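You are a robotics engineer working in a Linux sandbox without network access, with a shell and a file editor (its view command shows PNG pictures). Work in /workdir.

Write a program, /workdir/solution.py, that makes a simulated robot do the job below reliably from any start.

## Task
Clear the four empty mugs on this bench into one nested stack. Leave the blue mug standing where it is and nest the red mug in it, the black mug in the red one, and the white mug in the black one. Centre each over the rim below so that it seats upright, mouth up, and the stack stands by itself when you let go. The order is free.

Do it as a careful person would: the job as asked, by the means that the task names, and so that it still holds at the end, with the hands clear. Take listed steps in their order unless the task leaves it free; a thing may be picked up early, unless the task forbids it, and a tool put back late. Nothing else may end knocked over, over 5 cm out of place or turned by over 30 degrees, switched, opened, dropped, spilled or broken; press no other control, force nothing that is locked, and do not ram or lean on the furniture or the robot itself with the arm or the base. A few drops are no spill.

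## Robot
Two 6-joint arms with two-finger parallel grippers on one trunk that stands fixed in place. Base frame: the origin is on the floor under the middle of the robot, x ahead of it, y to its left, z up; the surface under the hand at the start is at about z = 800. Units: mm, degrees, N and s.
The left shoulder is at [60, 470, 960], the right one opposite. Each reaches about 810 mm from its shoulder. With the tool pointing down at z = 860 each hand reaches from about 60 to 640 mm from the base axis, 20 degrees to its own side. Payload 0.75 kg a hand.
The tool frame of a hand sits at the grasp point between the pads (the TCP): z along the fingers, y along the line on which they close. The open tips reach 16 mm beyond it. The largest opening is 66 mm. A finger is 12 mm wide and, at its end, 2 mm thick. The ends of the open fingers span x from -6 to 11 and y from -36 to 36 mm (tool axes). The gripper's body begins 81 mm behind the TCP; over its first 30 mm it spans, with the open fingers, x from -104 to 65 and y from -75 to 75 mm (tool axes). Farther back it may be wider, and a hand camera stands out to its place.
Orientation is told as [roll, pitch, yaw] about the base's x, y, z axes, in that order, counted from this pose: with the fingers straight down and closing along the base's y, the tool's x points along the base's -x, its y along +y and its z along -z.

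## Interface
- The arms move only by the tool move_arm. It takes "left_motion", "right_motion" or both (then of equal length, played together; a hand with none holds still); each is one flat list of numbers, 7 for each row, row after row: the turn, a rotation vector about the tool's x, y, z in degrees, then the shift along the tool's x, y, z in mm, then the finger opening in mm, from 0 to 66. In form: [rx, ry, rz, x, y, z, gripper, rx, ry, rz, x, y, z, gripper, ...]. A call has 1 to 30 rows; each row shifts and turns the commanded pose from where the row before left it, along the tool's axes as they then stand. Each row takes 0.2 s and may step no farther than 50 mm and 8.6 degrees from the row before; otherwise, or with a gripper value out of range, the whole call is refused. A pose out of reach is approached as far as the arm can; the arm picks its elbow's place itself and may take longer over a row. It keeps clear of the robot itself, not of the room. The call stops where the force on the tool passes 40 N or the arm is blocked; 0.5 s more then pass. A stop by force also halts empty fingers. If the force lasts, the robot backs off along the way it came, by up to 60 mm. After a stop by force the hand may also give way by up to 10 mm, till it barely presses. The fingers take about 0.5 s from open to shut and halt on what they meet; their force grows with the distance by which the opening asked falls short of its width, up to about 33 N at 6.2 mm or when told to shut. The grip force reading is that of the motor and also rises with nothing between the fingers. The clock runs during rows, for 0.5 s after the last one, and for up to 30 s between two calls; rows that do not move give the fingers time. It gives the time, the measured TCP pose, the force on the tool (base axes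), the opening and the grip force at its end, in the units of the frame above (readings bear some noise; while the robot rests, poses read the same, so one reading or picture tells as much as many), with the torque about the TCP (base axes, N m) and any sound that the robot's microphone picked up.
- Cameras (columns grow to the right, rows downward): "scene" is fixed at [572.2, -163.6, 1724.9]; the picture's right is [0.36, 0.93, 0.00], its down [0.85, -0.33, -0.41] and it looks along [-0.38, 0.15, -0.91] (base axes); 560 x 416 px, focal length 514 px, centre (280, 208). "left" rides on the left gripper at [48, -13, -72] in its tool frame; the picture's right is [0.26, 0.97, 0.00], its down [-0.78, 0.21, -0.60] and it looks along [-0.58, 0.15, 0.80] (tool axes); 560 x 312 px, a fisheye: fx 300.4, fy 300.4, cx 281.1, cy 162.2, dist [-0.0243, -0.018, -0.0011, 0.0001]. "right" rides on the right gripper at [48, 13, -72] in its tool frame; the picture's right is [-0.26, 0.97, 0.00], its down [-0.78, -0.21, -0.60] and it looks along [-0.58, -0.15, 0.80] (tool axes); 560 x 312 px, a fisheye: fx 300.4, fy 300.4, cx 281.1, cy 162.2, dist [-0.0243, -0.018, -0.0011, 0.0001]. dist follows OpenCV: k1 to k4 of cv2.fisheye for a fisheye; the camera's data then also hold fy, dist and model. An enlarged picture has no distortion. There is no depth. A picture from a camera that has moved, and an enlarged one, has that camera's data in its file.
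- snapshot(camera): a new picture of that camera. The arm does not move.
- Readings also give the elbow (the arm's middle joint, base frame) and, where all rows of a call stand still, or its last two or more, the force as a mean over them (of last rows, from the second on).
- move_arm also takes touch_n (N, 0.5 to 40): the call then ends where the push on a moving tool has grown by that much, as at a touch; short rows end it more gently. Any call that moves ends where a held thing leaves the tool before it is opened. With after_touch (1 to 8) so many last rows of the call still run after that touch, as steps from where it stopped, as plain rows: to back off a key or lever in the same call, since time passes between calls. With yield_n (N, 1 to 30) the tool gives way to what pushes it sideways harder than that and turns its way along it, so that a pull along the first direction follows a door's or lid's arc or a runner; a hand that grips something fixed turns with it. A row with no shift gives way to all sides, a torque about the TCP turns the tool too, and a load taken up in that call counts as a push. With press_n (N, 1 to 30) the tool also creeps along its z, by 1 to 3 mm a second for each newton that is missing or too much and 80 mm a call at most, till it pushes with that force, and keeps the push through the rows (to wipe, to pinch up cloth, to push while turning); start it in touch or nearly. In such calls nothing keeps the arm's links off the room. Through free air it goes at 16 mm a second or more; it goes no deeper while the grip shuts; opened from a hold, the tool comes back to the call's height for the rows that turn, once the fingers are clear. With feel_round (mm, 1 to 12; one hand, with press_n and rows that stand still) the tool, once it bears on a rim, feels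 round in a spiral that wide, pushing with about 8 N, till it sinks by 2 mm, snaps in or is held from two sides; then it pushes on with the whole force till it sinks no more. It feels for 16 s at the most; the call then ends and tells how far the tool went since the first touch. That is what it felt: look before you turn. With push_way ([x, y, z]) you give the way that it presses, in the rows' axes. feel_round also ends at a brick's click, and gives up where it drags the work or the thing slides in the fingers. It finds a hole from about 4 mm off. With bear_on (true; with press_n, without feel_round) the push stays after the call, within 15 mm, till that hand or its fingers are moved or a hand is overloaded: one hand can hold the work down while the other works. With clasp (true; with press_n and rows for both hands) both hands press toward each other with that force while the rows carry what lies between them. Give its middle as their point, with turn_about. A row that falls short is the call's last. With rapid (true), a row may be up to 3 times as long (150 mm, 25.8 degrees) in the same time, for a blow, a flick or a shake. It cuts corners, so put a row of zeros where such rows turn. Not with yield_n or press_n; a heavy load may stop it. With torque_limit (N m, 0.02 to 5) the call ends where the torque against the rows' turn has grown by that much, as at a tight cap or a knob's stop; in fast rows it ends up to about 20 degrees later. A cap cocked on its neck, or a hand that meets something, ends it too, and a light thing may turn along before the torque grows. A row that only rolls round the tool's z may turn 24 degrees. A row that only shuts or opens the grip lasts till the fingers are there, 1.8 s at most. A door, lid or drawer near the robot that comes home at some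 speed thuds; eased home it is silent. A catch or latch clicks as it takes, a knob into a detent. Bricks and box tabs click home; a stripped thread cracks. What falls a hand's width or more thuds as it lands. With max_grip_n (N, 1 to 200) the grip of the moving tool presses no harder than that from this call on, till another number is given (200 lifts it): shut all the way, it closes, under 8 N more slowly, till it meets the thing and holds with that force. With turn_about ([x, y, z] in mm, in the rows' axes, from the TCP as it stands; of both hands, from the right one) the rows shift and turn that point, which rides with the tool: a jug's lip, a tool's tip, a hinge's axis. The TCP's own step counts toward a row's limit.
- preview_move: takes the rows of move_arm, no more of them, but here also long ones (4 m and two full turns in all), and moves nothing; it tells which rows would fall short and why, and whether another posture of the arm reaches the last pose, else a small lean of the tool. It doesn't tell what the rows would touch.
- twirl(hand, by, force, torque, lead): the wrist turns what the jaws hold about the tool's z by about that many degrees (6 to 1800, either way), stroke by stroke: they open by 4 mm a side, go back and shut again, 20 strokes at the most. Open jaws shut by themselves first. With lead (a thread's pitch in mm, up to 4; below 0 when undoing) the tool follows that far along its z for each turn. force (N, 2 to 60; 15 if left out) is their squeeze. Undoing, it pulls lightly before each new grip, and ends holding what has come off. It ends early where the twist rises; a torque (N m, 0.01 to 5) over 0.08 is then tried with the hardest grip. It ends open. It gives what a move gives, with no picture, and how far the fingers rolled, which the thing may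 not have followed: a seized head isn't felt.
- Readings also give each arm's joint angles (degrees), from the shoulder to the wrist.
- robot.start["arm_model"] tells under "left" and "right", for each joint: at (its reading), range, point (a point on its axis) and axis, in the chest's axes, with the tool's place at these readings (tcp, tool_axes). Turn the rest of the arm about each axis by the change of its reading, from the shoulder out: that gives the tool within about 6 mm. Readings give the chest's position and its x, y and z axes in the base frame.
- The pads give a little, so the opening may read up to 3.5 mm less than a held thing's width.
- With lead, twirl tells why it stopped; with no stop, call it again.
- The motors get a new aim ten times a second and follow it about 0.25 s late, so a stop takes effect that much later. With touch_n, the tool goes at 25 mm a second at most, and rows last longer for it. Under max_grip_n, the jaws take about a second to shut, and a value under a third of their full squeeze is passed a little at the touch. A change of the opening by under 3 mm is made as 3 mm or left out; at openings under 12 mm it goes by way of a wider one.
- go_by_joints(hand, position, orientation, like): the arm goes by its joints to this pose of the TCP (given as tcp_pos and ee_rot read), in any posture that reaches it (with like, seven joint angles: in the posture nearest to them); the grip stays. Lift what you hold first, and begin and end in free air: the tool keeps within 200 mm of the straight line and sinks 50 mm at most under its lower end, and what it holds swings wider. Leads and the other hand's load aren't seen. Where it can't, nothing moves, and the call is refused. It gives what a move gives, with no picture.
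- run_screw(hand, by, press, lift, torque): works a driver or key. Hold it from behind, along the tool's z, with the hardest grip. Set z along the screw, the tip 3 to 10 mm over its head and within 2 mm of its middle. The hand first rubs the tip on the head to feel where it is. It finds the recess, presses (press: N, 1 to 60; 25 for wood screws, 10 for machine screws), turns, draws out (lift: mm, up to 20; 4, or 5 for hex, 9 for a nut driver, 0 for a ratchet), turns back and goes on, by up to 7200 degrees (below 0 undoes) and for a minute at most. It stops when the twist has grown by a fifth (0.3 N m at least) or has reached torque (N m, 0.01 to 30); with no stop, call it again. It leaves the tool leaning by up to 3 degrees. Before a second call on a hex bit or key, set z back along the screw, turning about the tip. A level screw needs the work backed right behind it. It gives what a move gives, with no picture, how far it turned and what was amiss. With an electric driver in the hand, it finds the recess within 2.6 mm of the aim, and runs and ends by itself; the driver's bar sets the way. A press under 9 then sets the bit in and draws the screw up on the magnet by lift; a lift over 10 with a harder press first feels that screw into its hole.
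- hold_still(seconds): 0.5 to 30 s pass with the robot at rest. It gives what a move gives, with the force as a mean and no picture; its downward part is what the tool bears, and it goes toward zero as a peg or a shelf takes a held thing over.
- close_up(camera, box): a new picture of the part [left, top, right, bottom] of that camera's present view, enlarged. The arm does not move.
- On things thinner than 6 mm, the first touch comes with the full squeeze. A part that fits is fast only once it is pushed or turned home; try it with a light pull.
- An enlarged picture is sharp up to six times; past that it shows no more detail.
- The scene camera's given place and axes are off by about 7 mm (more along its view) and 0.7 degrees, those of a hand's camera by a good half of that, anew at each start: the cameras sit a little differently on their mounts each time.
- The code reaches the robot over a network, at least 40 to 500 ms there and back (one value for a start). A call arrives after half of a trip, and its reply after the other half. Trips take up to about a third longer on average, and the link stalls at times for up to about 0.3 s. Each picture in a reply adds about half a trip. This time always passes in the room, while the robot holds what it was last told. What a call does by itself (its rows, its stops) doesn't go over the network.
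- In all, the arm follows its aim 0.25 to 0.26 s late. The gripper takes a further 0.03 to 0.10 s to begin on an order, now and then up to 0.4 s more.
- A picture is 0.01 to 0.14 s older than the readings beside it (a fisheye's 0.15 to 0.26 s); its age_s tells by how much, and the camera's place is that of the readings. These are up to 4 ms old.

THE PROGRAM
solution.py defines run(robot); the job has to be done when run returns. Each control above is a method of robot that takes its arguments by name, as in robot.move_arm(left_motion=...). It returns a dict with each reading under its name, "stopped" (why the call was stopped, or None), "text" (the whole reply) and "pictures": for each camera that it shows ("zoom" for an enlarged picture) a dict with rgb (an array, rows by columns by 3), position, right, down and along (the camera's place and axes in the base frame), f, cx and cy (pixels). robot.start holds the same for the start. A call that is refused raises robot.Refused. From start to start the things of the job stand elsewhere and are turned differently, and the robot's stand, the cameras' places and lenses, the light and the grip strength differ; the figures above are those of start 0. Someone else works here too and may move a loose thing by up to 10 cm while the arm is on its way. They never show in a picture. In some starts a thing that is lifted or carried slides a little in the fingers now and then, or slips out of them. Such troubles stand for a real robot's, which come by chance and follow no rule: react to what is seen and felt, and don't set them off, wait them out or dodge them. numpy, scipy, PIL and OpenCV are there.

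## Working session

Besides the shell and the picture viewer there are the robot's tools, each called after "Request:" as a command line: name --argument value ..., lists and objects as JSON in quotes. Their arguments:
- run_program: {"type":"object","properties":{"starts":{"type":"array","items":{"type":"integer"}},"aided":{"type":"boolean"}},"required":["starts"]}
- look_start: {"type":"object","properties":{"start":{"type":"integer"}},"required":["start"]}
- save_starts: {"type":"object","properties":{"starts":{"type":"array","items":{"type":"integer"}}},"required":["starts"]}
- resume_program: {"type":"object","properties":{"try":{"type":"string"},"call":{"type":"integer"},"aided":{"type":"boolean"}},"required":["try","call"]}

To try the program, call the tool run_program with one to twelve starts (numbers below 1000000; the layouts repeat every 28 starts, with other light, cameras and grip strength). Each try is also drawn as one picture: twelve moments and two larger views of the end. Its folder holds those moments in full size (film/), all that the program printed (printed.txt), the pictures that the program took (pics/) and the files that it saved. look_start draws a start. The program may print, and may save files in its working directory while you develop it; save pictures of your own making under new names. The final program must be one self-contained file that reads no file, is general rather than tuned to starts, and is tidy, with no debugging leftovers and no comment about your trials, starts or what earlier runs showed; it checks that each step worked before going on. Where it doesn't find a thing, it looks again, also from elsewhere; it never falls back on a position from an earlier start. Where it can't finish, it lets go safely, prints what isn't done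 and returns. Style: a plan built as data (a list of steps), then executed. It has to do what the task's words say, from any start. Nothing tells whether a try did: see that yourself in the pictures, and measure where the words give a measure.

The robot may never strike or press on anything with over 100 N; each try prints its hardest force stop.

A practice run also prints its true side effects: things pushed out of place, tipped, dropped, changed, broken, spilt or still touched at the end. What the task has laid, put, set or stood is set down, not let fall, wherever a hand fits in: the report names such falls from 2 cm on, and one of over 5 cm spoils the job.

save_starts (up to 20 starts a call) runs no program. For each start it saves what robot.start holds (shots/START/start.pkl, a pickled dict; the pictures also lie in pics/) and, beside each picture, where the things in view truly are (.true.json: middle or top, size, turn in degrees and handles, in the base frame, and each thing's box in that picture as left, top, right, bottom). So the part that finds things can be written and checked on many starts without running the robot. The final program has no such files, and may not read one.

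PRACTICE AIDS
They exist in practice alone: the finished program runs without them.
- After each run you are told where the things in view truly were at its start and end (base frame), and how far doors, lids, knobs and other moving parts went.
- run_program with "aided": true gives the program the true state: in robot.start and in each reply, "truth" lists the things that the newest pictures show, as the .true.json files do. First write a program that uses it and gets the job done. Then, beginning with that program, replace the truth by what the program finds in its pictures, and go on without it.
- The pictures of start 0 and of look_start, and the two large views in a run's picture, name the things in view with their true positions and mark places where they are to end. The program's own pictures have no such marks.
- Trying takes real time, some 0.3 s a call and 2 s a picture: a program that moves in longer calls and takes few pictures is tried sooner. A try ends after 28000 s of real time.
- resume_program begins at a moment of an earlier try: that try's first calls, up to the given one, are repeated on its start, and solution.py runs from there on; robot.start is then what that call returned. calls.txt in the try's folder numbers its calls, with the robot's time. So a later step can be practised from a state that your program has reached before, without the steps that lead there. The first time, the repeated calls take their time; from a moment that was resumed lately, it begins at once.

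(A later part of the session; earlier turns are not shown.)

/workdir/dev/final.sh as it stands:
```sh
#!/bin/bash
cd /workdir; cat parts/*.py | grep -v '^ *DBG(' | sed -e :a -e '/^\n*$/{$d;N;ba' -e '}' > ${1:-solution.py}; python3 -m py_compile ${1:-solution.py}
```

Request:
run_program --starts '[114,9,3]' --aided true

```text
start 114: the program ran to its end; ended at 409 s after 219 calls; force stops 0; side effects: none; picture: runs/044_start114/film.png
truly, at the start (base frame, mm): mug middle [359.0, 204.0, 847.0], turned -30.0 degrees; mug middle [379.0, 30.0, 847.0], turned 17.0 degrees; mug middle [523.0, 24.0, 847.0], turned 92.0 degrees; mug middle [453.0, -200.0, 847.0], turned 26.0 degrees; blue second plug middle [602.0, 208.0, 807.0], turned 0.0 degrees; blue patch lead middle [640.0, 63.0, 804.0]
truly, at the end (base frame, mm): mug middle [364.0, 7.0, 939.0], turned -84.0 degrees; mug middle [379.0, 30.0, 847.0], turned 17.0 degrees; mug middle [361.0, 42.0, 1030.0], turned 92.0 degrees; mug middle [365.0, 44.0, 1121.0], turned 82.0 degrees
truly, parts that move: session bench purple drawer slides from 0 (shut) to 340 (open) mm: 0 at the start, 0 to 0 on the way, 0 at the end; session bench black drawer slides from 0 (shut) to 340 (open) mm: 0 at the start, 0 to 0 on the way, 0 at the end; lead tester power switch turns from 0 (shut) to 50 (open) degrees: -0 at the start, -0 to -0 on the way, -0 at the end; television remote mute button slides from 0 (shut) to 3 (open) mm: -0 at the start, -0 to -0 on the way, -0 at the end; session bench grey drawer slides from 0 (shut) to 340 (open) mm: 0 at the start, 0 to 0 on the way, 0 at the end
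reset left [325. 252. 912.] [-0.9  0.7 -1.4] 5.1 None
reset left [ 382.   60. 1044.] [-0.2  0.2 -1.9] 30.4 None
reset right [551. -26. 926.] [-1.1 -1.  -8.5] 6.4 None
reset right [ 384.   -1. 1143.] [-0.5  0.6 -3.1] 30.4 None
reset right [ 413. -244.  912.] [-1.1 -0.1 -2.1] 6.4 None
reset right [536. -29. 939.] [-1.3 -0.5 -4.4] 30.1 None
reset left [490.   3. 921.] [-1.3  1.2 -9.1] 8.5 None
reset left [ 324.   20. 1235.] [ 0.6 -0.6 -1.7] 29.9 None
The four mugs stand in one stack.

start 9: the program ran to its end; ended at 322 s after 200 calls; force stops 0; side effects: none; picture: runs/044_start9/film.png
truly, at the start (base frame, mm): mug middle [319.0, 175.0, 847.0], turned 106.0 degrees; mug middle [304.0, -69.0, 847.0], turned 25.0 degrees; mug middle [462.0, -35.0, 847.0], turned 90.0 degrees; mug middle [410.0, -372.0, 847.0], turned -45.0 degrees; rehearsal cassette middle [557.0, -200.0, 805.0], turned -89.0 degrees; old drive middle [607.0, -360.0, 873.0], turned -90.0 degrees; blue second plug middle [552.0, 158.0, 807.0], turned 0.0 degrees; blue patch lead middle [590.0, 13.0, 804.0]; blank cassette middle [647.0, -210.0, 805.0], turned -86.0 degrees; session bench purple drawer middle [406.0, -30.0, 678.0], slid to 0.0 (shut 0.0, open 340.0)
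truly, at the end (base frame, mm): mug middle [270.0, -80.0, 939.0], turned -171.0 degrees; mug middle [304.0, -69.0, 847.0], turned 25.0 degrees; mug middle [292.0, -60.0, 1031.0], turned 74.0 degrees; mug middle [294.0, -62.0, 1122.0], turned 71.0 degrees; red foam windscreen middle [552.0, -475.0, 835.0]
truly, parts that move: session bench purple drawer slides from 0 (shut) to 340 (open) mm: 0 at the start, 0 to 0 on the way, 0 at the end; session bench black drawer slides from 0 (shut) to 340 (open) mm: 0 at the start, 0 to 0 on the way, 0 at the end; lead tester power switch turns from 0 (shut) to 50 (open) degrees: -0 at the start, -0 to -0 on the way, -0 at the end; lead tester test button slides from 0 (shut) to 3 (open) mm: -0 at the start, -0 to -0 on the way, -0 at the end; session bench grey drawer slides from 0 (shut) to 340 (open) mm: 0 at the start, 0 to 0 on the way, 0 at the end
reset left [344. 138. 911.] [ 0.3  1.3 -3. ] 6.2 None
reset left [ 311.  -63. 1049.] [ 0.5 -0.3 -2.6] 30.0 None
reset right [490. -80. 910.] [-1.  -1.4 -7.9] 6.2 None
reset right [ 309. -109. 1130.] [-0.1  0.3 -1.6] 30.4 None
reset right [ 361. -379.  916.] [-0.7  0.3 -1.9] 7.2 None
reset right [ 317. -103. 1227.] [ 0.3  0.1 -1.2] 30.2 None
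The four mugs stand in one stack.

start 3: the program ran to its end; ended at 299 s after 163 calls; force stops 0; side effects: none; picture: runs/044_start3/film.png
truly, at the start (base frame, mm): mug middle [333.0, 103.0, 847.0], turned -163.0 degrees; mug middle [312.0, -75.0, 847.0], turned -177.0 degrees; mug middle [491.0, -49.0, 847.0], turned -77.0 degrees; mug middle [301.0, -258.0, 847.0], turned -23.0 degrees; rehearsal cassette middle [557.0, -200.0, 805.0], turned -89.0 degrees; old drive middle [607.0, -360.0, 873.0], turned -90.0 degrees; blue second plug middle [552.0, 158.0, 807.0], turned 0.0 degrees; red foam windscreen middle [552.0, -475.0, 835.0]; blank cassette middle [647.0, -210.0, 805.0], turned -86.0 degrees; backup drive middle [677.0, -360.0, 873.0], turned -90.0 degrees; blue patch lead middle [590.0, 13.0, 804.0]; session bench purple drawer middle [406.0, -30.0, 678.0], slid to 0.0 (shut 0.0, open 340.0)
truly, at the end (base frame, mm): mug middle [328.0, -92.0, 939.0], turned -98.0 degrees; mug middle [312.0, -75.0, 847.0], turned -177.0 degrees; mug middle [332.0, -94.0, 1030.0], turned -81.0 degrees; mug middle [318.0, -91.0, 1122.0], turned -125.0 degrees; red foam windscreen middle [552.0, -475.0, 835.0]
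truly, parts that move: session bench purple drawer slides from 0 (shut) to 340 (open) mm: 0 at the start, 0 to 0 on the way, 0 at the end; lead tester test button slides from 0 (shut) to 3 (open) mm: -0 at the start, -0 to -0 on the way, -0 at the end; lead tester power switch turns from 0 (shut) to 50 (open) degrees: -0 at the start, -0 to -0 on the way, -0 at the end; session bench grey drawer slides from 0 (shut) to 340 (open) mm: 0 at the start, 0 to 0 on the way, 0 at the end; television remote mute button slides from 0 (shut) to 3 (open) mm: -0 at the start, -0 to -0 on the way, -0 at the end
reset left [377.  91. 910.] [-0.4  1.2 -4.8] 6.4 None
reset left [ 359.  -56. 1044.] [-0.3  0.5 -3.2] 30.4 None
reset right [454. -39. 922.] [-2.  -1.4 -7.7] 5.8 None
reset right [ 292.  -79. 1142.] [-0.1  0.2 -2.2] 29.8 None
reset right [ 306. -218.  922.] [-0.2 -0.7 -1.3] 4.5 None
reset right [ 354.  -99. 1228.] [-0.4  0.7 -1.2] 30.4 None
The four mugs stand in one stack.
```

```bash
cd /workdir && sh dev/final.sh && cp solution.py dev/final_v4.py && wc -l solution.py && awk 'length>100' solution.py | wc -l; grep -c DBG solution.py; grep -n -i -E "truth|open\(|pickle|start [0-9]|trial" solution.py; python3 -m pyflakes solution.py 2>&1 | head
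```

```text
1833 solution.py
0
0
python3.13: No module named pyflakes
```

Request:
run_program --starts '[236,237,238,239,240,241,242,243,244,245,246,247]'

```text
start 236: the program ran to its end; ended at 349 s after 170 calls; force stops 0; side effects: none; picture: runs/045_start236/film.png
truly, at the start (base frame, mm): mug middle [458.0, 137.0, 847.0], turned 4.0 degrees; mug middle [286.0, -70.0, 847.0], turned -161.0 degrees; mug middle [447.0, -60.0, 847.0], turned -121.0 degrees; mug middle [403.0, -250.0, 847.0], turned -24.0 degrees; rehearsal cassette middle [557.0, -150.0, 805.0], turned -89.0 degrees; blue second plug middle [552.0, 208.0, 807.0], turned 0.0 degrees; blue patch lead middle [590.0, 63.0, 804.0]; session bench purple drawer middle [406.0, 20.0, 678.0], slid to 0.0 (shut 0.0, open 340.0); old drive middle [607.0, -310.0, 873.0], turned -90.0 degrees
truly, at the end (base frame, mm): mug middle [316.0, -77.0, 939.0], turned -45.0 degrees; mug middle [286.0, -70.0, 847.0], turned -161.0 degrees; mug middle [287.0, -70.0, 1030.0], turned -156.0 degrees; mug middle [313.0, -77.0, 1122.0], turned -47.0 degrees; red foam windscreen middle [552.0, -425.0, 835.0]; green preamp end plug middle [537.0, 602.0, 810.0], turned 0.0 degrees
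truly, parts that move: session bench purple drawer slides from 0 (shut) to 340 (open) mm: 0 at the start, 0 to 0 on the way, 0 at the end; lead tester test button slides from 0 (shut) to 3 (open) mm: -0 at the start, -0 to -0 on the way, -0 at the end; lead tester power switch turns from 0 (shut) to 50 (open) degrees: -0 at the start, -0 to -0 on the way, -0 at the end; television remote mute button slides from 0 (shut) to 3 (open) mm: -0 at the start, -0 to -0 on the way, -0 at the end; session bench grey drawer slides from 0 (shut) to 340 (open) mm: 0 at the start, 0 to 0 on the way, 0 at the end; television remote source button slides from 0 (shut) to 3 (open) mm: -0 at the start, -0 to -0 on the way, -0 at the end; television remote power button slides from 0 (shut) to 3 (open) mm: -0 at the start, -0 to -0 on the way, -0 at the end
The four mugs stand in one stack.

start 237: the program ran to its end; ended at 325 s after 172 calls; force stops 0; side effects: none; picture: runs/045_start237/film.png
truly, at the start (base frame, mm): mug middle [430.0, 219.0, 847.0], turned 141.0 degrees; mug middle [320.0, -28.0, 847.0], turned 15.0 degrees; mug middle [475.0, -12.0, 847.0], turned -75.0 degrees; mug middle [276.0, -183.0, 847.0], turned 109.0 degrees; blue second plug middle [552.0, 208.0, 807.0], turned 0.0 degrees; rehearsal cassette middle [557.0, -150.0, 805.0], turned -89.0 degrees; blue patch lead middle [590.0, 63.0, 804.0]; blue first plug middle [627.0, 218.0, 807.0], turned 0.0 degrees; session bench purple drawer middle [406.0, 20.0, 678.0], slid to 0.0 (shut 0.0, open 340.0); old drive middle [607.0, -310.0, 873.0], turned -90.0 degrees
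truly, at the end (base frame, mm): mug middle [287.0, -41.0, 939.0], turned -156.0 degrees; mug middle [321.0, -29.0, 847.0], turned 16.0 degrees; mug middle [315.0, -49.0, 1030.0], turned -54.0 degrees; mug middle [320.0, -29.0, 1122.0], turned 27.0 degrees; red foam windscreen middle [552.0, -425.0, 835.0]; green preamp end plug middle [537.0, 602.0, 810.0], turned 0.0 degrees
truly, parts that move: session bench purple drawer slides from 0 (shut) to 340 (open) mm: 0 at the start, 0 to 0 on the way, 0 at the end; headphone amplifier power switch turns from 0 (shut) to 50 (open) degrees: -0 at the start, -0 to -0 on the way, -0 at the end; lead tester test button slides from 0 (shut) to 3 (open) mm: -0 at the start, -0 to -0 on the way, -0 at the end; preamp power switch turns from 0 (shut) to 50 (open) degrees: -0 at the start, -0 to -0 on the way, -0 at the end; lead tester power switch turns from 0 (shut) to 50 (open) degrees: -0 at the start, -0 to -0 on the way, -0 at the end; session bench grey drawer slides from 0 (shut) to 340 (open) mm: 0 at the start, 0 to 0 on the way, 0 at the end
The four mugs stand in one stack.

start 238: the program ran to its end; ended at 450 s after 238 calls; force stops 0; side effects: none; picture: runs/045_start238/film.png
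truly, at the start (base frame, mm): mug middle [432.0, 232.0, 847.0], turned -13.0 degrees; mug middle [287.0, -59.0, 847.0], turned 15.0 degrees; mug middle [473.0, -66.0, 847.0], turned -5.0 degrees; mug middle [364.0, -292.0, 847.0], turned -118.0 degrees; blue second plug middle [552.0, 158.0, 807.0], turned 0.0 degrees; blue patch lead middle [590.0, 13.0, 804.0]; rehearsal cassette middle [557.0, -200.0, 805.0], turned -89.0 degrees; session bench purple drawer middle [406.0, -30.0, 678.0], slid to 0.0 (shut 0.0, open 340.0)
truly, at the end (base frame, mm): mug middle [288.0, -65.0, 938.0], turned -5.0 degrees; mug middle [287.0, -59.0, 847.0], turned 16.0 degrees; mug middle [291.0, -64.0, 1030.0], turned 0.0 degrees; mug middle [255.0, -62.0, 1122.0], turned 177.0 degrees; red foam windscreen middle [552.0, -475.0, 835.0]
truly, parts that move: session bench purple drawer slides from 0 (shut) to 340 (open) mm: 0 at the start, 0 to 0 on the way, 0 at the end; session bench black drawer slides from 0 (shut) to 340 (open) mm: 0 at the start, 0 to 0 on the way, 0 at the end; green microphone end plug release tab turns from 0 (shut) to 9 (open) degrees: -0 at the start, -0 to -0 on the way, -0 at the end; headphone amplifier power switch turns from 0 (shut) to 50 (open) degrees: -0 at the start, -0 to -0 on the way, -0 at the end; preamp power switch turns from 0 (shut) to 50 (open) degrees: -0 at the start, -0 to -0 on the way, -0 at the end; lead tester power switch turns from 0 (shut) to 50 (open) degrees: -0 at the start, -0 to -0 on the way, -0 at the end; lead tester test button slides from 0 (shut) to 3 (open) mm: -0 at the start, -0 to -0 on the way, -0 at the end; session bench grey drawer slides from 0 (shut) to 340 (open) mm: 0 at the start, 0 to 0 on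 the way, 0 at the end
Setback: the red mug has slid to the fingertips.
Setback: the red mug has slid to the fingertips.
The four mugs stand in one stack.

start 239: the program ran to its end; ended at 326 s after 169 calls; force stops 0; side effects: none; picture: runs/045_start239/film.png
truly, at the start (base frame, mm): mug middle [440.0, 143.0, 847.0], turned 145.0 degrees; mug middle [368.0, -32.0, 847.0], turned -115.0 degrees; mug middle [518.0, -37.0, 847.0], turned -99.0 degrees; mug middle [443.0, -208.0, 847.0], turned 1.0 degrees; blue second plug middle [602.0, 158.0, 807.0], turned 0.0 degrees; rehearsal cassette middle [607.0, -200.0, 805.0], turned -89.0 degrees; session bench purple drawer middle [456.0, -30.0, 678.0], slid to 0.0 (shut 0.0, open 340.0)
truly, at the end (base frame, mm): mug middle [358.0, -11.0, 938.0], turned 164.0 degrees; mug middle [368.0, -32.0, 847.0], turned -115.0 degrees; mug middle [361.0, -29.0, 1030.0], turned -127.0 degrees; mug middle [387.0, -25.0, 1122.0], turned -29.0 degrees
truly, parts that move: session bench purple drawer slides from 0 (shut) to 340 (open) mm: 0 at the start, 0 to 0 on the way, 0 at the end; lead tester test button slides from 0 (shut) to 3 (open) mm: -0 at the start, -0 to -0 on the way, -0 at the end; session bench black drawer slides from 0 (shut) to 340 (open) mm: 0 at the start, 0 to 0 on the way, 0 at the end; headphone amplifier power switch turns from 0 (shut) to 50 (open) degrees: -0 at the start, -0 to -0 on the way, -0 at the end; preamp power switch turns from 0 (shut) to 50 (open) degrees: -0 at the start, -0 to -0 on the way, -0 at the end; lead tester power switch turns from 0 (shut) to 50 (open) degrees: -0 at the start, -0 to -0 on the way, -0 at the end; session bench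 grey drawer slides from 0 (shut) to 340 (open) mm: 0 at the start, 0 to 0 on the way, 0 at the end
The four mugs stand in one stack.

start 240: the program ran to its end; ended at 559 s after 331 calls; force stops 0; side effects: none; picture: runs/045_start240/film.png
truly, at the start (base frame, mm): mug middle [318.0, 206.0, 847.0], turned -120.0 degrees; mug middle [404.0, -134.0, 847.0], turned 13.0 degrees; mug middle [453.0, 44.0, 847.0], turned 174.0 degrees; mug middle [408.0, -373.0, 847.0], turned -27.0 degrees; blue second plug middle [552.0, 108.0, 807.0], turned 0.0 degrees; rehearsal cassette middle [557.0, -250.0, 805.0], turned -89.0 degrees
truly, at the end (base frame, mm): mug middle [376.0, -124.0, 939.0], turned 128.0 degrees; mug middle [404.0, -134.0, 847.0], turned 13.0 degrees; mug middle [383.0, -155.0, 1030.0], turned -103.0 degrees; mug middle [396.0, -121.0, 1121.0], turned 66.0 degrees; red foam windscreen middle [552.0, -525.0, 835.0]; green preamp end plug middle [537.0, 502.0, 810.0], turned 0.0 degrees
truly, parts that move: session bench black drawer slides from 0 (shut) to 340 (open) mm: 0 at the start, 0 to 0 on the way, 0 at the end; session bench purple drawer slides from 0 (shut) to 340 (open) mm: 0 at the start, 0 to 0 on the way, 0 at the end; green microphone end plug release tab turns from 0 (shut) to 9 (open) degrees: -0 at the start, -0 to -0 on the way, -0 at the end; lead tester test button slides from 0 (shut) to 3 (open) mm: -0 at the start, -0 to -0 on the way, -0 at the end; lead tester power switch turns from 0 (shut) to 50 (open) degrees: -0 at the start, -0 to -0 on the way, -0 at the end; headphone amplifier power switch turns from 0 (shut) to 50 (open) degrees: -0 at the start, -0 to -0 on the way, -0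 at the end; preamp power switch turns from 0 (shut) to 50 (open) degrees: -0 at the start, -0 to -0 on the way, -0 at the end; television remote mute button slides from 0 (shut) to 3 (open) mm: -0 at the start, -0 to -0 on the way, -0 at the end
Setback: the right arm was stopped (stopped in row 3 (right hand): the held thing left the tool; the commanded pose is now the measured one).
Setback: the black mug is not to be seen over the stack.
The four mugs stand in one stack.

start 241: the program ran to its end; ended at 309 s after 149 calls; force stops 0; side effects: none; picture: runs/045_start241/film.png
truly, at the start (base frame, mm): mug middle [420.0, 232.0, 847.0], turned 169.0 degrees; mug middle [304.0, -72.0, 847.0], turned 87.0 degrees; mug middle [454.0, 86.0, 847.0], turned 135.0 degrees; mug middle [398.0, -216.0, 847.0], turned 33.0 degrees; rehearsal cassette middle [557.0, -200.0, 805.0], turned -89.0 degrees; blue second plug middle [552.0, 158.0, 807.0], turned 0.0 degrees; session bench purple drawer middle [406.0, -30.0, 678.0], slid to 0.0 (shut 0.0, open 340.0); blue patch lead middle [590.0, 13.0, 804.0]
truly, at the end (base frame, mm): mug middle [288.0, -100.0, 939.0], turned -147.0 degrees; mug middle [304.0, -72.0, 847.0], turned 87.0 degrees; mug middle [285.0, -87.0, 1030.0], turned 170.0 degrees; mug middle [320.0, -92.0, 1122.0], turned -4.0 degrees; red foam windscreen middle [552.0, -475.0, 835.0]; green preamp end plug middle [537.0, 552.0, 810.0], turned 0.0 degrees
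truly, parts that move: session bench purple drawer slides from 0 (shut) to 340 (open) mm: 0 at the start, 0 to 0 on the way, 0 at the end; session bench black drawer slides from 0 (shut) to 340 (open) mm: 0 at the start, 0 to 0 on the way, 0 at the end; lead tester test button slides from 0 (shut) to 3 (open) mm: -0 at the start, -0 to -0 on the way, -0 at the end; headphone amplifier power switch turns from 0 (shut) to 50 (open) degrees: -0 at the start, -0 to -0 on the way, -0 at the end
The four mugs stand in one stack.

start 242: the program ran to its end; ended at 338 s after 202 calls; force stops 0; side effects: none; picture: runs/045_start242/film.png
truly, at the start (base frame, mm): mug middle [297.0, 82.0, 847.0], turned 173.0 degrees; mug middle [356.0, -66.0, 847.0], turned -80.0 degrees; mug middle [476.0, 6.0, 847.0], turned -84.0 degrees; mug middle [354.0, -235.0, 847.0], turned 154.0 degrees; rehearsal cassette middle [557.0, -200.0, 805.0], turned -89.0 degrees; old drive middle [607.0, -360.0, 873.0], turned -90.0 degrees; blue second plug middle [552.0, 158.0, 807.0], turned 0.0 degrees; blank cassette middle [647.0, -210.0, 805.0], turned -86.0 degrees; red foam windscreen middle [552.0, -475.0, 835.0]; backup drive middle [677.0, -360.0, 873.0], turned -90.0 degrees; blue patch lead middle [590.0, 13.0, 804.0]; session bench purple drawer middle [406.0, -30.0, 678.0], slid to 0.0 (shut 0.0, open 340.0); blue first plug middle [627.0, 168.0, 807.0], turned 0.0 degrees
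truly, at the end (base frame, mm): mug middle [339.0, -60.0, 939.0], turned -137.0 degrees; mug middle [356.0, -66.0, 847.0], turned -79.0 degrees; mug middle [366.0, -59.0, 1030.0], turned -38.0 degrees; mug middle [353.0, -31.0, 1121.0], turned 85.0 degrees; red foam windscreen middle [552.0, -475.0, 835.0]; green preamp end plug middle [537.0, 552.0, 810.0], turned 0.0 degrees
truly, parts that move: session bench purple drawer slides from 0 (shut) to 340 (open) mm: 0 at the start, 0 to 0 on the way, 0 at the end; lead tester test button slides from 0 (shut) to 3 (open) mm: -0 at the start, -0 to -0 on the way, -0 at the end; lead tester power switch turns from 0 (shut) to 50 (open) degrees: -0 at the start, -0 to -0 on the way, -0 at the end; session bench grey drawer slides from 0 (shut) to 340 (open) mm: 0 at the start, 0 to 0 on the way, 0 at the end
The four mugs stand in one stack.

start 243: the program ran to its end; ended at 328 s after 172 calls; force stops 0; side effects: none; picture: runs/045_start243/film.png
truly, at the start (base frame, mm): mug middle [401.0, 261.0, 847.0], turned 33.0 degrees; mug middle [322.0, -14.0, 847.0], turned 56.0 degrees; mug middle [471.0, -14.0, 847.0], turned -71.0 degrees; mug middle [416.0, -155.0, 847.0], turned 9.0 degrees; blue second plug middle [552.0, 158.0, 807.0], turned 0.0 degrees; microphone lead middle [589.0, 381.0, 805.0]; blue first plug middle [627.0, 168.0, 807.0], turned 0.0 degrees; rehearsal cassette middle [557.0, -200.0, 805.0], turned -89.0 degrees; session bench purple drawer middle [406.0, -30.0, 678.0], slid to 0.0 (shut 0.0, open 340.0); blue patch lead middle [590.0, 13.0, 804.0]; red second plug middle [682.0, 158.0, 807.0], turned 0.0 degrees
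truly, at the end (base frame, mm): mug middle [326.0, -40.0, 939.0], turned -37.0 degrees; mug middle [322.0, -14.0, 847.0], turned 56.0 degrees; mug middle [321.0, -44.0, 1030.0], turned -60.0 degrees; mug middle [329.0, -38.0, 1121.0], turned -24.0 degrees; red foam windscreen middle [552.0, -475.0, 835.0]
truly, parts that move: session bench purple drawer slides from 0 (shut) to 340 (open) mm: 0 at the start, 0 to 0 on the way, 0 at the end; session bench black drawer slides from 0 (shut) to 340 (open) mm: 0 at the start, 0 to 0 on the way, 0 at the end; green microphone end plug release tab turns from 0 (shut) to 9 (open) degrees: -0 at the start, -0 to -0 on the way, -0 at the end; lead tester test button slides from 0 (shut) to 3 (open) mm: -0 at the start, -0 to -0 on the way, -0 at the end; lead tester power switch turns from 0 (shut) to 50 (open) degrees: -0 at the start, -0 to -0 on the way, -0 at the end
The four mugs stand in one stack.

start 244: the program ran to its end; ended at 351 s after 161 calls; force stops 0; side effects: none; picture: runs/045_start244/film.png
truly, at the start (base frame, mm): mug middle [384.0, 92.0, 847.0], turned -13.0 degrees; mug middle [286.0, -72.0, 847.0], turned 175.0 degrees; mug middle [475.0, -93.0, 847.0], turned 88.0 degrees; mug middle [366.0, -243.0, 847.0], turned 147.0 degrees; rehearsal cassette middle [557.0, -250.0, 805.0], turned -89.0 degrees; old drive middle [607.0, -410.0, 873.0], turned -90.0 degrees; blue second plug middle [552.0, 108.0, 807.0], turned 0.0 degrees; blue patch lead middle [590.0, -37.0, 804.0]; blank cassette middle [647.0, -260.0, 805.0], turned -86.0 degrees; red foam windscreen middle [552.0, -525.0, 835.0]; backup drive middle [677.0, -410.0, 873.0], turned -90.0 degrees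; session bench purple drawer middle [406.0, -80.0, 678.0], slid to 0.0 (shut 0.0, open 340.0); blue first plug middle [627.0, 118.0, 807.0], turned 0.0 degrees
truly, at the end (base frame, mm): mug middle [309.0, -91.0, 939.0], turned -74.0 degrees; mug middle [286.0, -72.0, 847.0], turned 174.0 degrees; mug middle [299.0, -55.0, 1029.0], turned 106.0 degrees; mug middle [307.0, -50.0, 1121.0], turned 78.0 degrees; red foam windscreen middle [552.0, -525.0, 835.0]
truly, parts that move: session bench purple drawer slides from 0 (shut) to 340 (open) mm: 0 at the start, 0 to 0 on the way, 0 at the end; session bench black drawer slides from 0 (shut) to 340 (open) mm: 0 at the start, 0 to 0 on the way, 0 at the end; lead tester power switch turns from 0 (shut) to 50 (open) degrees: -0 at the start, -0 to -0 on the way, -0 at the end; cassette record key slides from 0 (shut) to 3 (open) mm: -0 at the start, -0 to -0 on the way, -0 at the end
The four mugs stand in one stack.

start 245: the program ran to its end; ended at 332 s after 180 calls; force stops 0; side effects: none; picture: runs/045_start245/film.png
truly, at the start (base frame, mm): mug middle [439.0, 200.0, 847.0], turned -122.0 degrees; mug middle [346.0, -60.0, 847.0], turned 179.0 degrees; mug middle [532.0, -7.0, 847.0], turned -88.0 degrees; mug middle [462.0, -227.0, 847.0], turned 167.0 degrees; blue second plug middle [602.0, 158.0, 807.0], turned 0.0 degrees
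truly, at the end (base frame, mm): mug middle [369.0, -78.0, 938.0], turned -76.0 degrees; mug middle [346.0, -60.0, 847.0], turned 179.0 degrees; mug middle [360.0, -80.0, 1030.0], turned -105.0 degrees; mug middle [351.0, -53.0, 1122.0], turned 139.0 degrees
truly, parts that move: session bench black drawer slides from 0 (shut) to 340 (open) mm: 0 at the start, 0 to 0 on the way, 0 at the end; session bench purple drawer slides from 0 (shut) to 340 (open) mm: 0 at the start, 0 to 0 on the way, 0 at the end; lead tester test button slides from 0 (shut) to 3 (open) mm: -0 at the start, -0 to -0 on the way, -0 at the end; headphone amplifier power switch turns from 0 (shut) to 50 (open) degrees: -0 at the start, -0 to -0 on the way, -0 at the end; session bench grey drawer slides from 0 (shut) to 340 (open) mm: 0 at the start, 0 to 0 on the way, 0 at the end; lead tester power switch turns from 0 (shut) to 50 (open) degrees: -0 at the start, -0 to -0 on the way, -0 at the end; cassette record key slides from 0 (shut) to 3 (open) mm: -0 at the start, -0 to -0 on the way, -0 at the end
Setback: the left arm was stopped (stopped in row 7 (left hand): the held thing left the tool; the commanded pose is now the measured one).
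The four mugs stand in one stack.

start 246: the program ran to its end; ended at 314 s after 164 calls; force stops 0; side effects: none; picture: runs/045_start246/film.png
truly, at the start (base frame, mm): mug middle [335.0, 197.0, 847.0], turned 43.0 degrees; mug middle [295.0, -56.0, 847.0], turned -123.0 degrees; mug middle [442.0, -70.0, 847.0], turned 55.0 degrees; mug middle [434.0, -308.0, 847.0], turned -133.0 degrees; rehearsal cassette middle [557.0, -200.0, 805.0], turned -89.0 degrees; blue second plug middle [552.0, 158.0, 807.0], turned 0.0 degrees; old drive middle [607.0, -360.0, 873.0], turned -90.0 degrees; blue patch lead middle [590.0, 13.0, 804.0]; session bench purple drawer middle [406.0, -30.0, 678.0], slid to 0.0 (shut 0.0, open 340.0); blank cassette middle [647.0, -210.0, 805.0], turned -86.0 degrees
truly, at the end (base frame, mm): mug middle [290.0, -32.0, 939.0], turned 148.0 degrees; mug middle [295.0, -56.0, 847.0], turned -123.0 degrees; mug middle [321.0, -37.0, 1031.0], turned 20.0 degrees; mug middle [320.0, -50.0, 1122.0], turned -18.0 degrees; red foam windscreen middle [552.0, -475.0, 835.0]
truly, parts that move: session bench purple drawer slides from 0 (shut) to 340 (open) mm: 0 at the start, 0 to 0 on the way, 0 at the end; session bench black drawer slides from 0 (shut) to 340 (open) mm: 0 at the start, 0 to 0 on the way, 0 at the end; lead tester power switch turns from 0 (shut) to 50 (open) degrees: -0 at the start, -0 to -0 on the way, -0 at the end; cassette record key slides from 0 (shut) to 3 (open) mm: -0 at the start, -0 to -0 on the way, -0 at the end; television remote power button slides from 0 (shut) to 3 (open) mm: -0 at the start, -0 to -0 on the way, -0 at the end
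The four mugs stand in one stack.

start 247: the program ran to its end; ended at 473 s after 239 calls; force stops 0; side effects: none; picture: runs/045_start247/film.png
truly, at the start (base frame, mm): mug middle [345.0, 246.0, 847.0], turned -9.0 degrees; mug middle [335.0, -35.0, 847.0], turned -30.0 degrees; mug middle [485.0, -7.0, 847.0], turned 89.0 degrees; mug middle [425.0, -203.0, 847.0], turned 164.0 degrees; blue second plug middle [552.0, 158.0, 807.0], turned 0.0 degrees; rehearsal cassette middle [557.0, -200.0, 805.0], turned -89.0 degrees; session bench purple drawer middle [406.0, -30.0, 678.0], slid to 0.0 (shut 0.0, open 340.0); blue patch lead middle [590.0, 13.0, 804.0]
truly, at the end (base frame, mm): mug middle [311.0, -42.0, 939.0], turned -114.0 degrees; mug middle [335.0, -35.0, 847.0], turned -30.0 degrees; mug middle [326.0, -10.0, 1030.0], turned 61.0 degrees; mug middle [310.0, -9.0, 1122.0], turned 114.0 degrees; red foam windscreen middle [552.0, -475.0, 835.0]
truly, parts that move: session bench purple drawer slides from 0 (shut) to 340 (open) mm: 0 at the start, 0 to 0 on the way, 0 at the end; session bench black drawer slides from 0 (shut) to 340 (open) mm: 0 at the start, 0 to 0 on the way, 0 at the end; green microphone end plug release tab turns from 0 (shut) to 9 (open) degrees: -0 at the start, -0 to -0 on the way, -0 at the end; lead tester power switch turns from 0 (shut) to 50 (open) degrees: -0 at the start, -0 to -0 on the way, -0 at the end; lead tester test button slides from 0 (shut) to 3 (open) mm: -0 at the start, -0 to -0 on the way, -0 at the end; cassette record key slides from 0 (shut) to 3 (open) mm: -0 at the start, -0 to -0 on the way, -0 at the end; cassette play key slides from 0 (shut) to 3 (open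) mm: -0 at the start, -0 to -0 on the way, -0 at the end
Setback: the left arm was stopped (stopped in row 9 (left hand): the held thing left the tool; the commanded pose is now the measured one).
Setback: the black mug has slid to the fingertips.
The four mugs stand in one stack.
```

```bash
cd /workdir && cat dev/axes.py | head -30; python3 dev/axes.py <<'E'
236 316 -77 939 -45 286 -70 847 -161 287 -70 1030 -156 313 -77 1122 -47
237 287 -41 939 -156 321 -29 847 16 315 -49 1030 -54 320 -29 1122 27
238 288 -65 938 -5 287 -59 847 16 291 -64 1030 0 255 -62 1122 177
239 358 -11 938 164 368 -32 847 -115 361 -29 1030 -127 387 -25 1122 -29
240 376 -124 939 128 404 -134 847 13 383 -155 1030 -103 396 -121 1121 66
241 288 -100 939 -147 304 -72 847 87 285 -87 1030 170 320 -92 1122 -4
242 339 -60 939 -137 356 -66 847 -79 366 -59 1030 -38 353 -31 1121 85
243 326 -40 939 -37 322 -14 847 56 321 -44 1030 -60 329 -38 1121 -24
244 309 -91 939 -74 286 -72 847 174 299 -55 1029 106 307 -50 1121 78
245 369 -78 938 -76 346 -60 847 179 360 -80 1030 -105 351 -53 1122 139
246 290 -32 939 148 295 -56 847 -123 321 -37 1031 20 320 -50 1122 -18
247 311 -42 939 -114 335 -35 847 -30 326 -10 1030 61 310 -9 1122 114
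E
ls runs/045_start240/film runs/045_start240
```

```text
import sys,numpy as np
# per line: start, then x y z yaw for red, blue, black, white
for l in sys.stdin:
    v=list(map(float,l.split()));m=np.array(v[1:]).reshape(4,4)[[1,0,2,3]];a=m[:,:2]-19*np.c_[np.cos(np.radians(m[:,3])),np.sin(np.radians(m[:,3]))]
    print(int(v[0]),'step off',np.linalg.norm(np.diff(a,axis=0),axis=1).round(1),'dz',np.diff(m[:,2]))
236 step off [1.4 2.2 4.4] dz [92. 91. 92.]
237 step off [1.9 0.6 4.1] dz [92. 91. 92.]
238 step off [1.  3.  2.2] dz [91. 92. 92.]
239 step off [1.5 4.5 2.8] dz [91. 92. 92.]
240 step off [2.3 2.5 2.1] dz [92. 91. 91.]
241 step off [1.6 0.7 2.7] dz [92. 91. 92.]
242 step off [0.6 1.9 2.6] dz [92. 91. 91.]
243 step off [1.3 1.2 2.7] dz [92. 91. 91.]
244 step off [1.7 0.7 4.8] dz [92. 90. 92.]
245 step off [1.  2.1 3.8] dz [91. 92. 92.]
246 step off [2.1 3.3 1.4] dz [92. 92. 91.]
247 step off [0.9 2.8 1. ] dz [92. 91. 92.]
runs/045_start240:
calls.txt
film
film.png
pics
printed.txt
solution.py

runs/045_start240/film:
00_0s.png
01_32s.png
02_56s.png
03_88s.png
04_117s.png
05_149s.png
06_190s.png
07_228s.png
08_291s.png
09_395s.png
10_467s.png
11_559s.png
```

View /workdir/runs/045_start240/film.png

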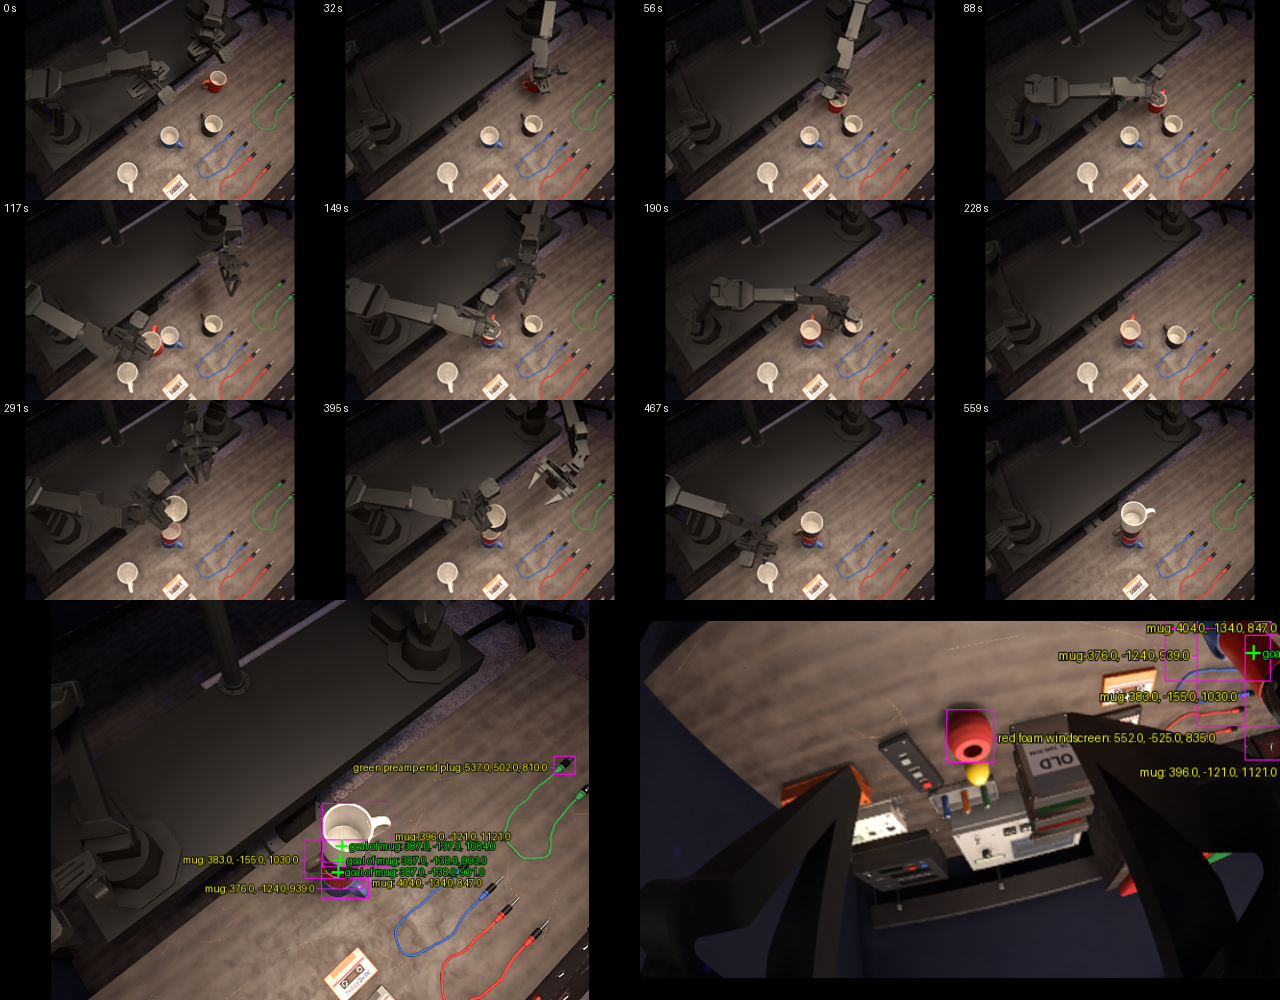

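```bash
cd /workdir && ls runs/045_start236/pics | tail -12; python3 - <<'E'
import glob
from PIL import Image, ImageDraw
W=Image.new('RGB',(4*400,3*297))
for k,s in enumerate(range(236,248)):
    f=sorted(glob.glob(f'runs/045_start{s}/film/*.png'))[-1]
    im=Image.open(f).convert('RGB').resize((400,297),Image.LANCZOS)
    ImageDraw.Draw(im).text((5,5),str(s),fill=(255,255,0))
    W.paste(im,(400*(k%4),297*(k//4)))
W.save('dev/ends_045.png')
E
```

```text
194_zoom.json
194_zoom.png
195_zoom.json
195_zoom.png
196_zoom.json
196_zoom.png
197_zoom.json
197_zoom.png
198_zoom.json
198_zoom.png
199_zoom.json
199_zoom.png
```

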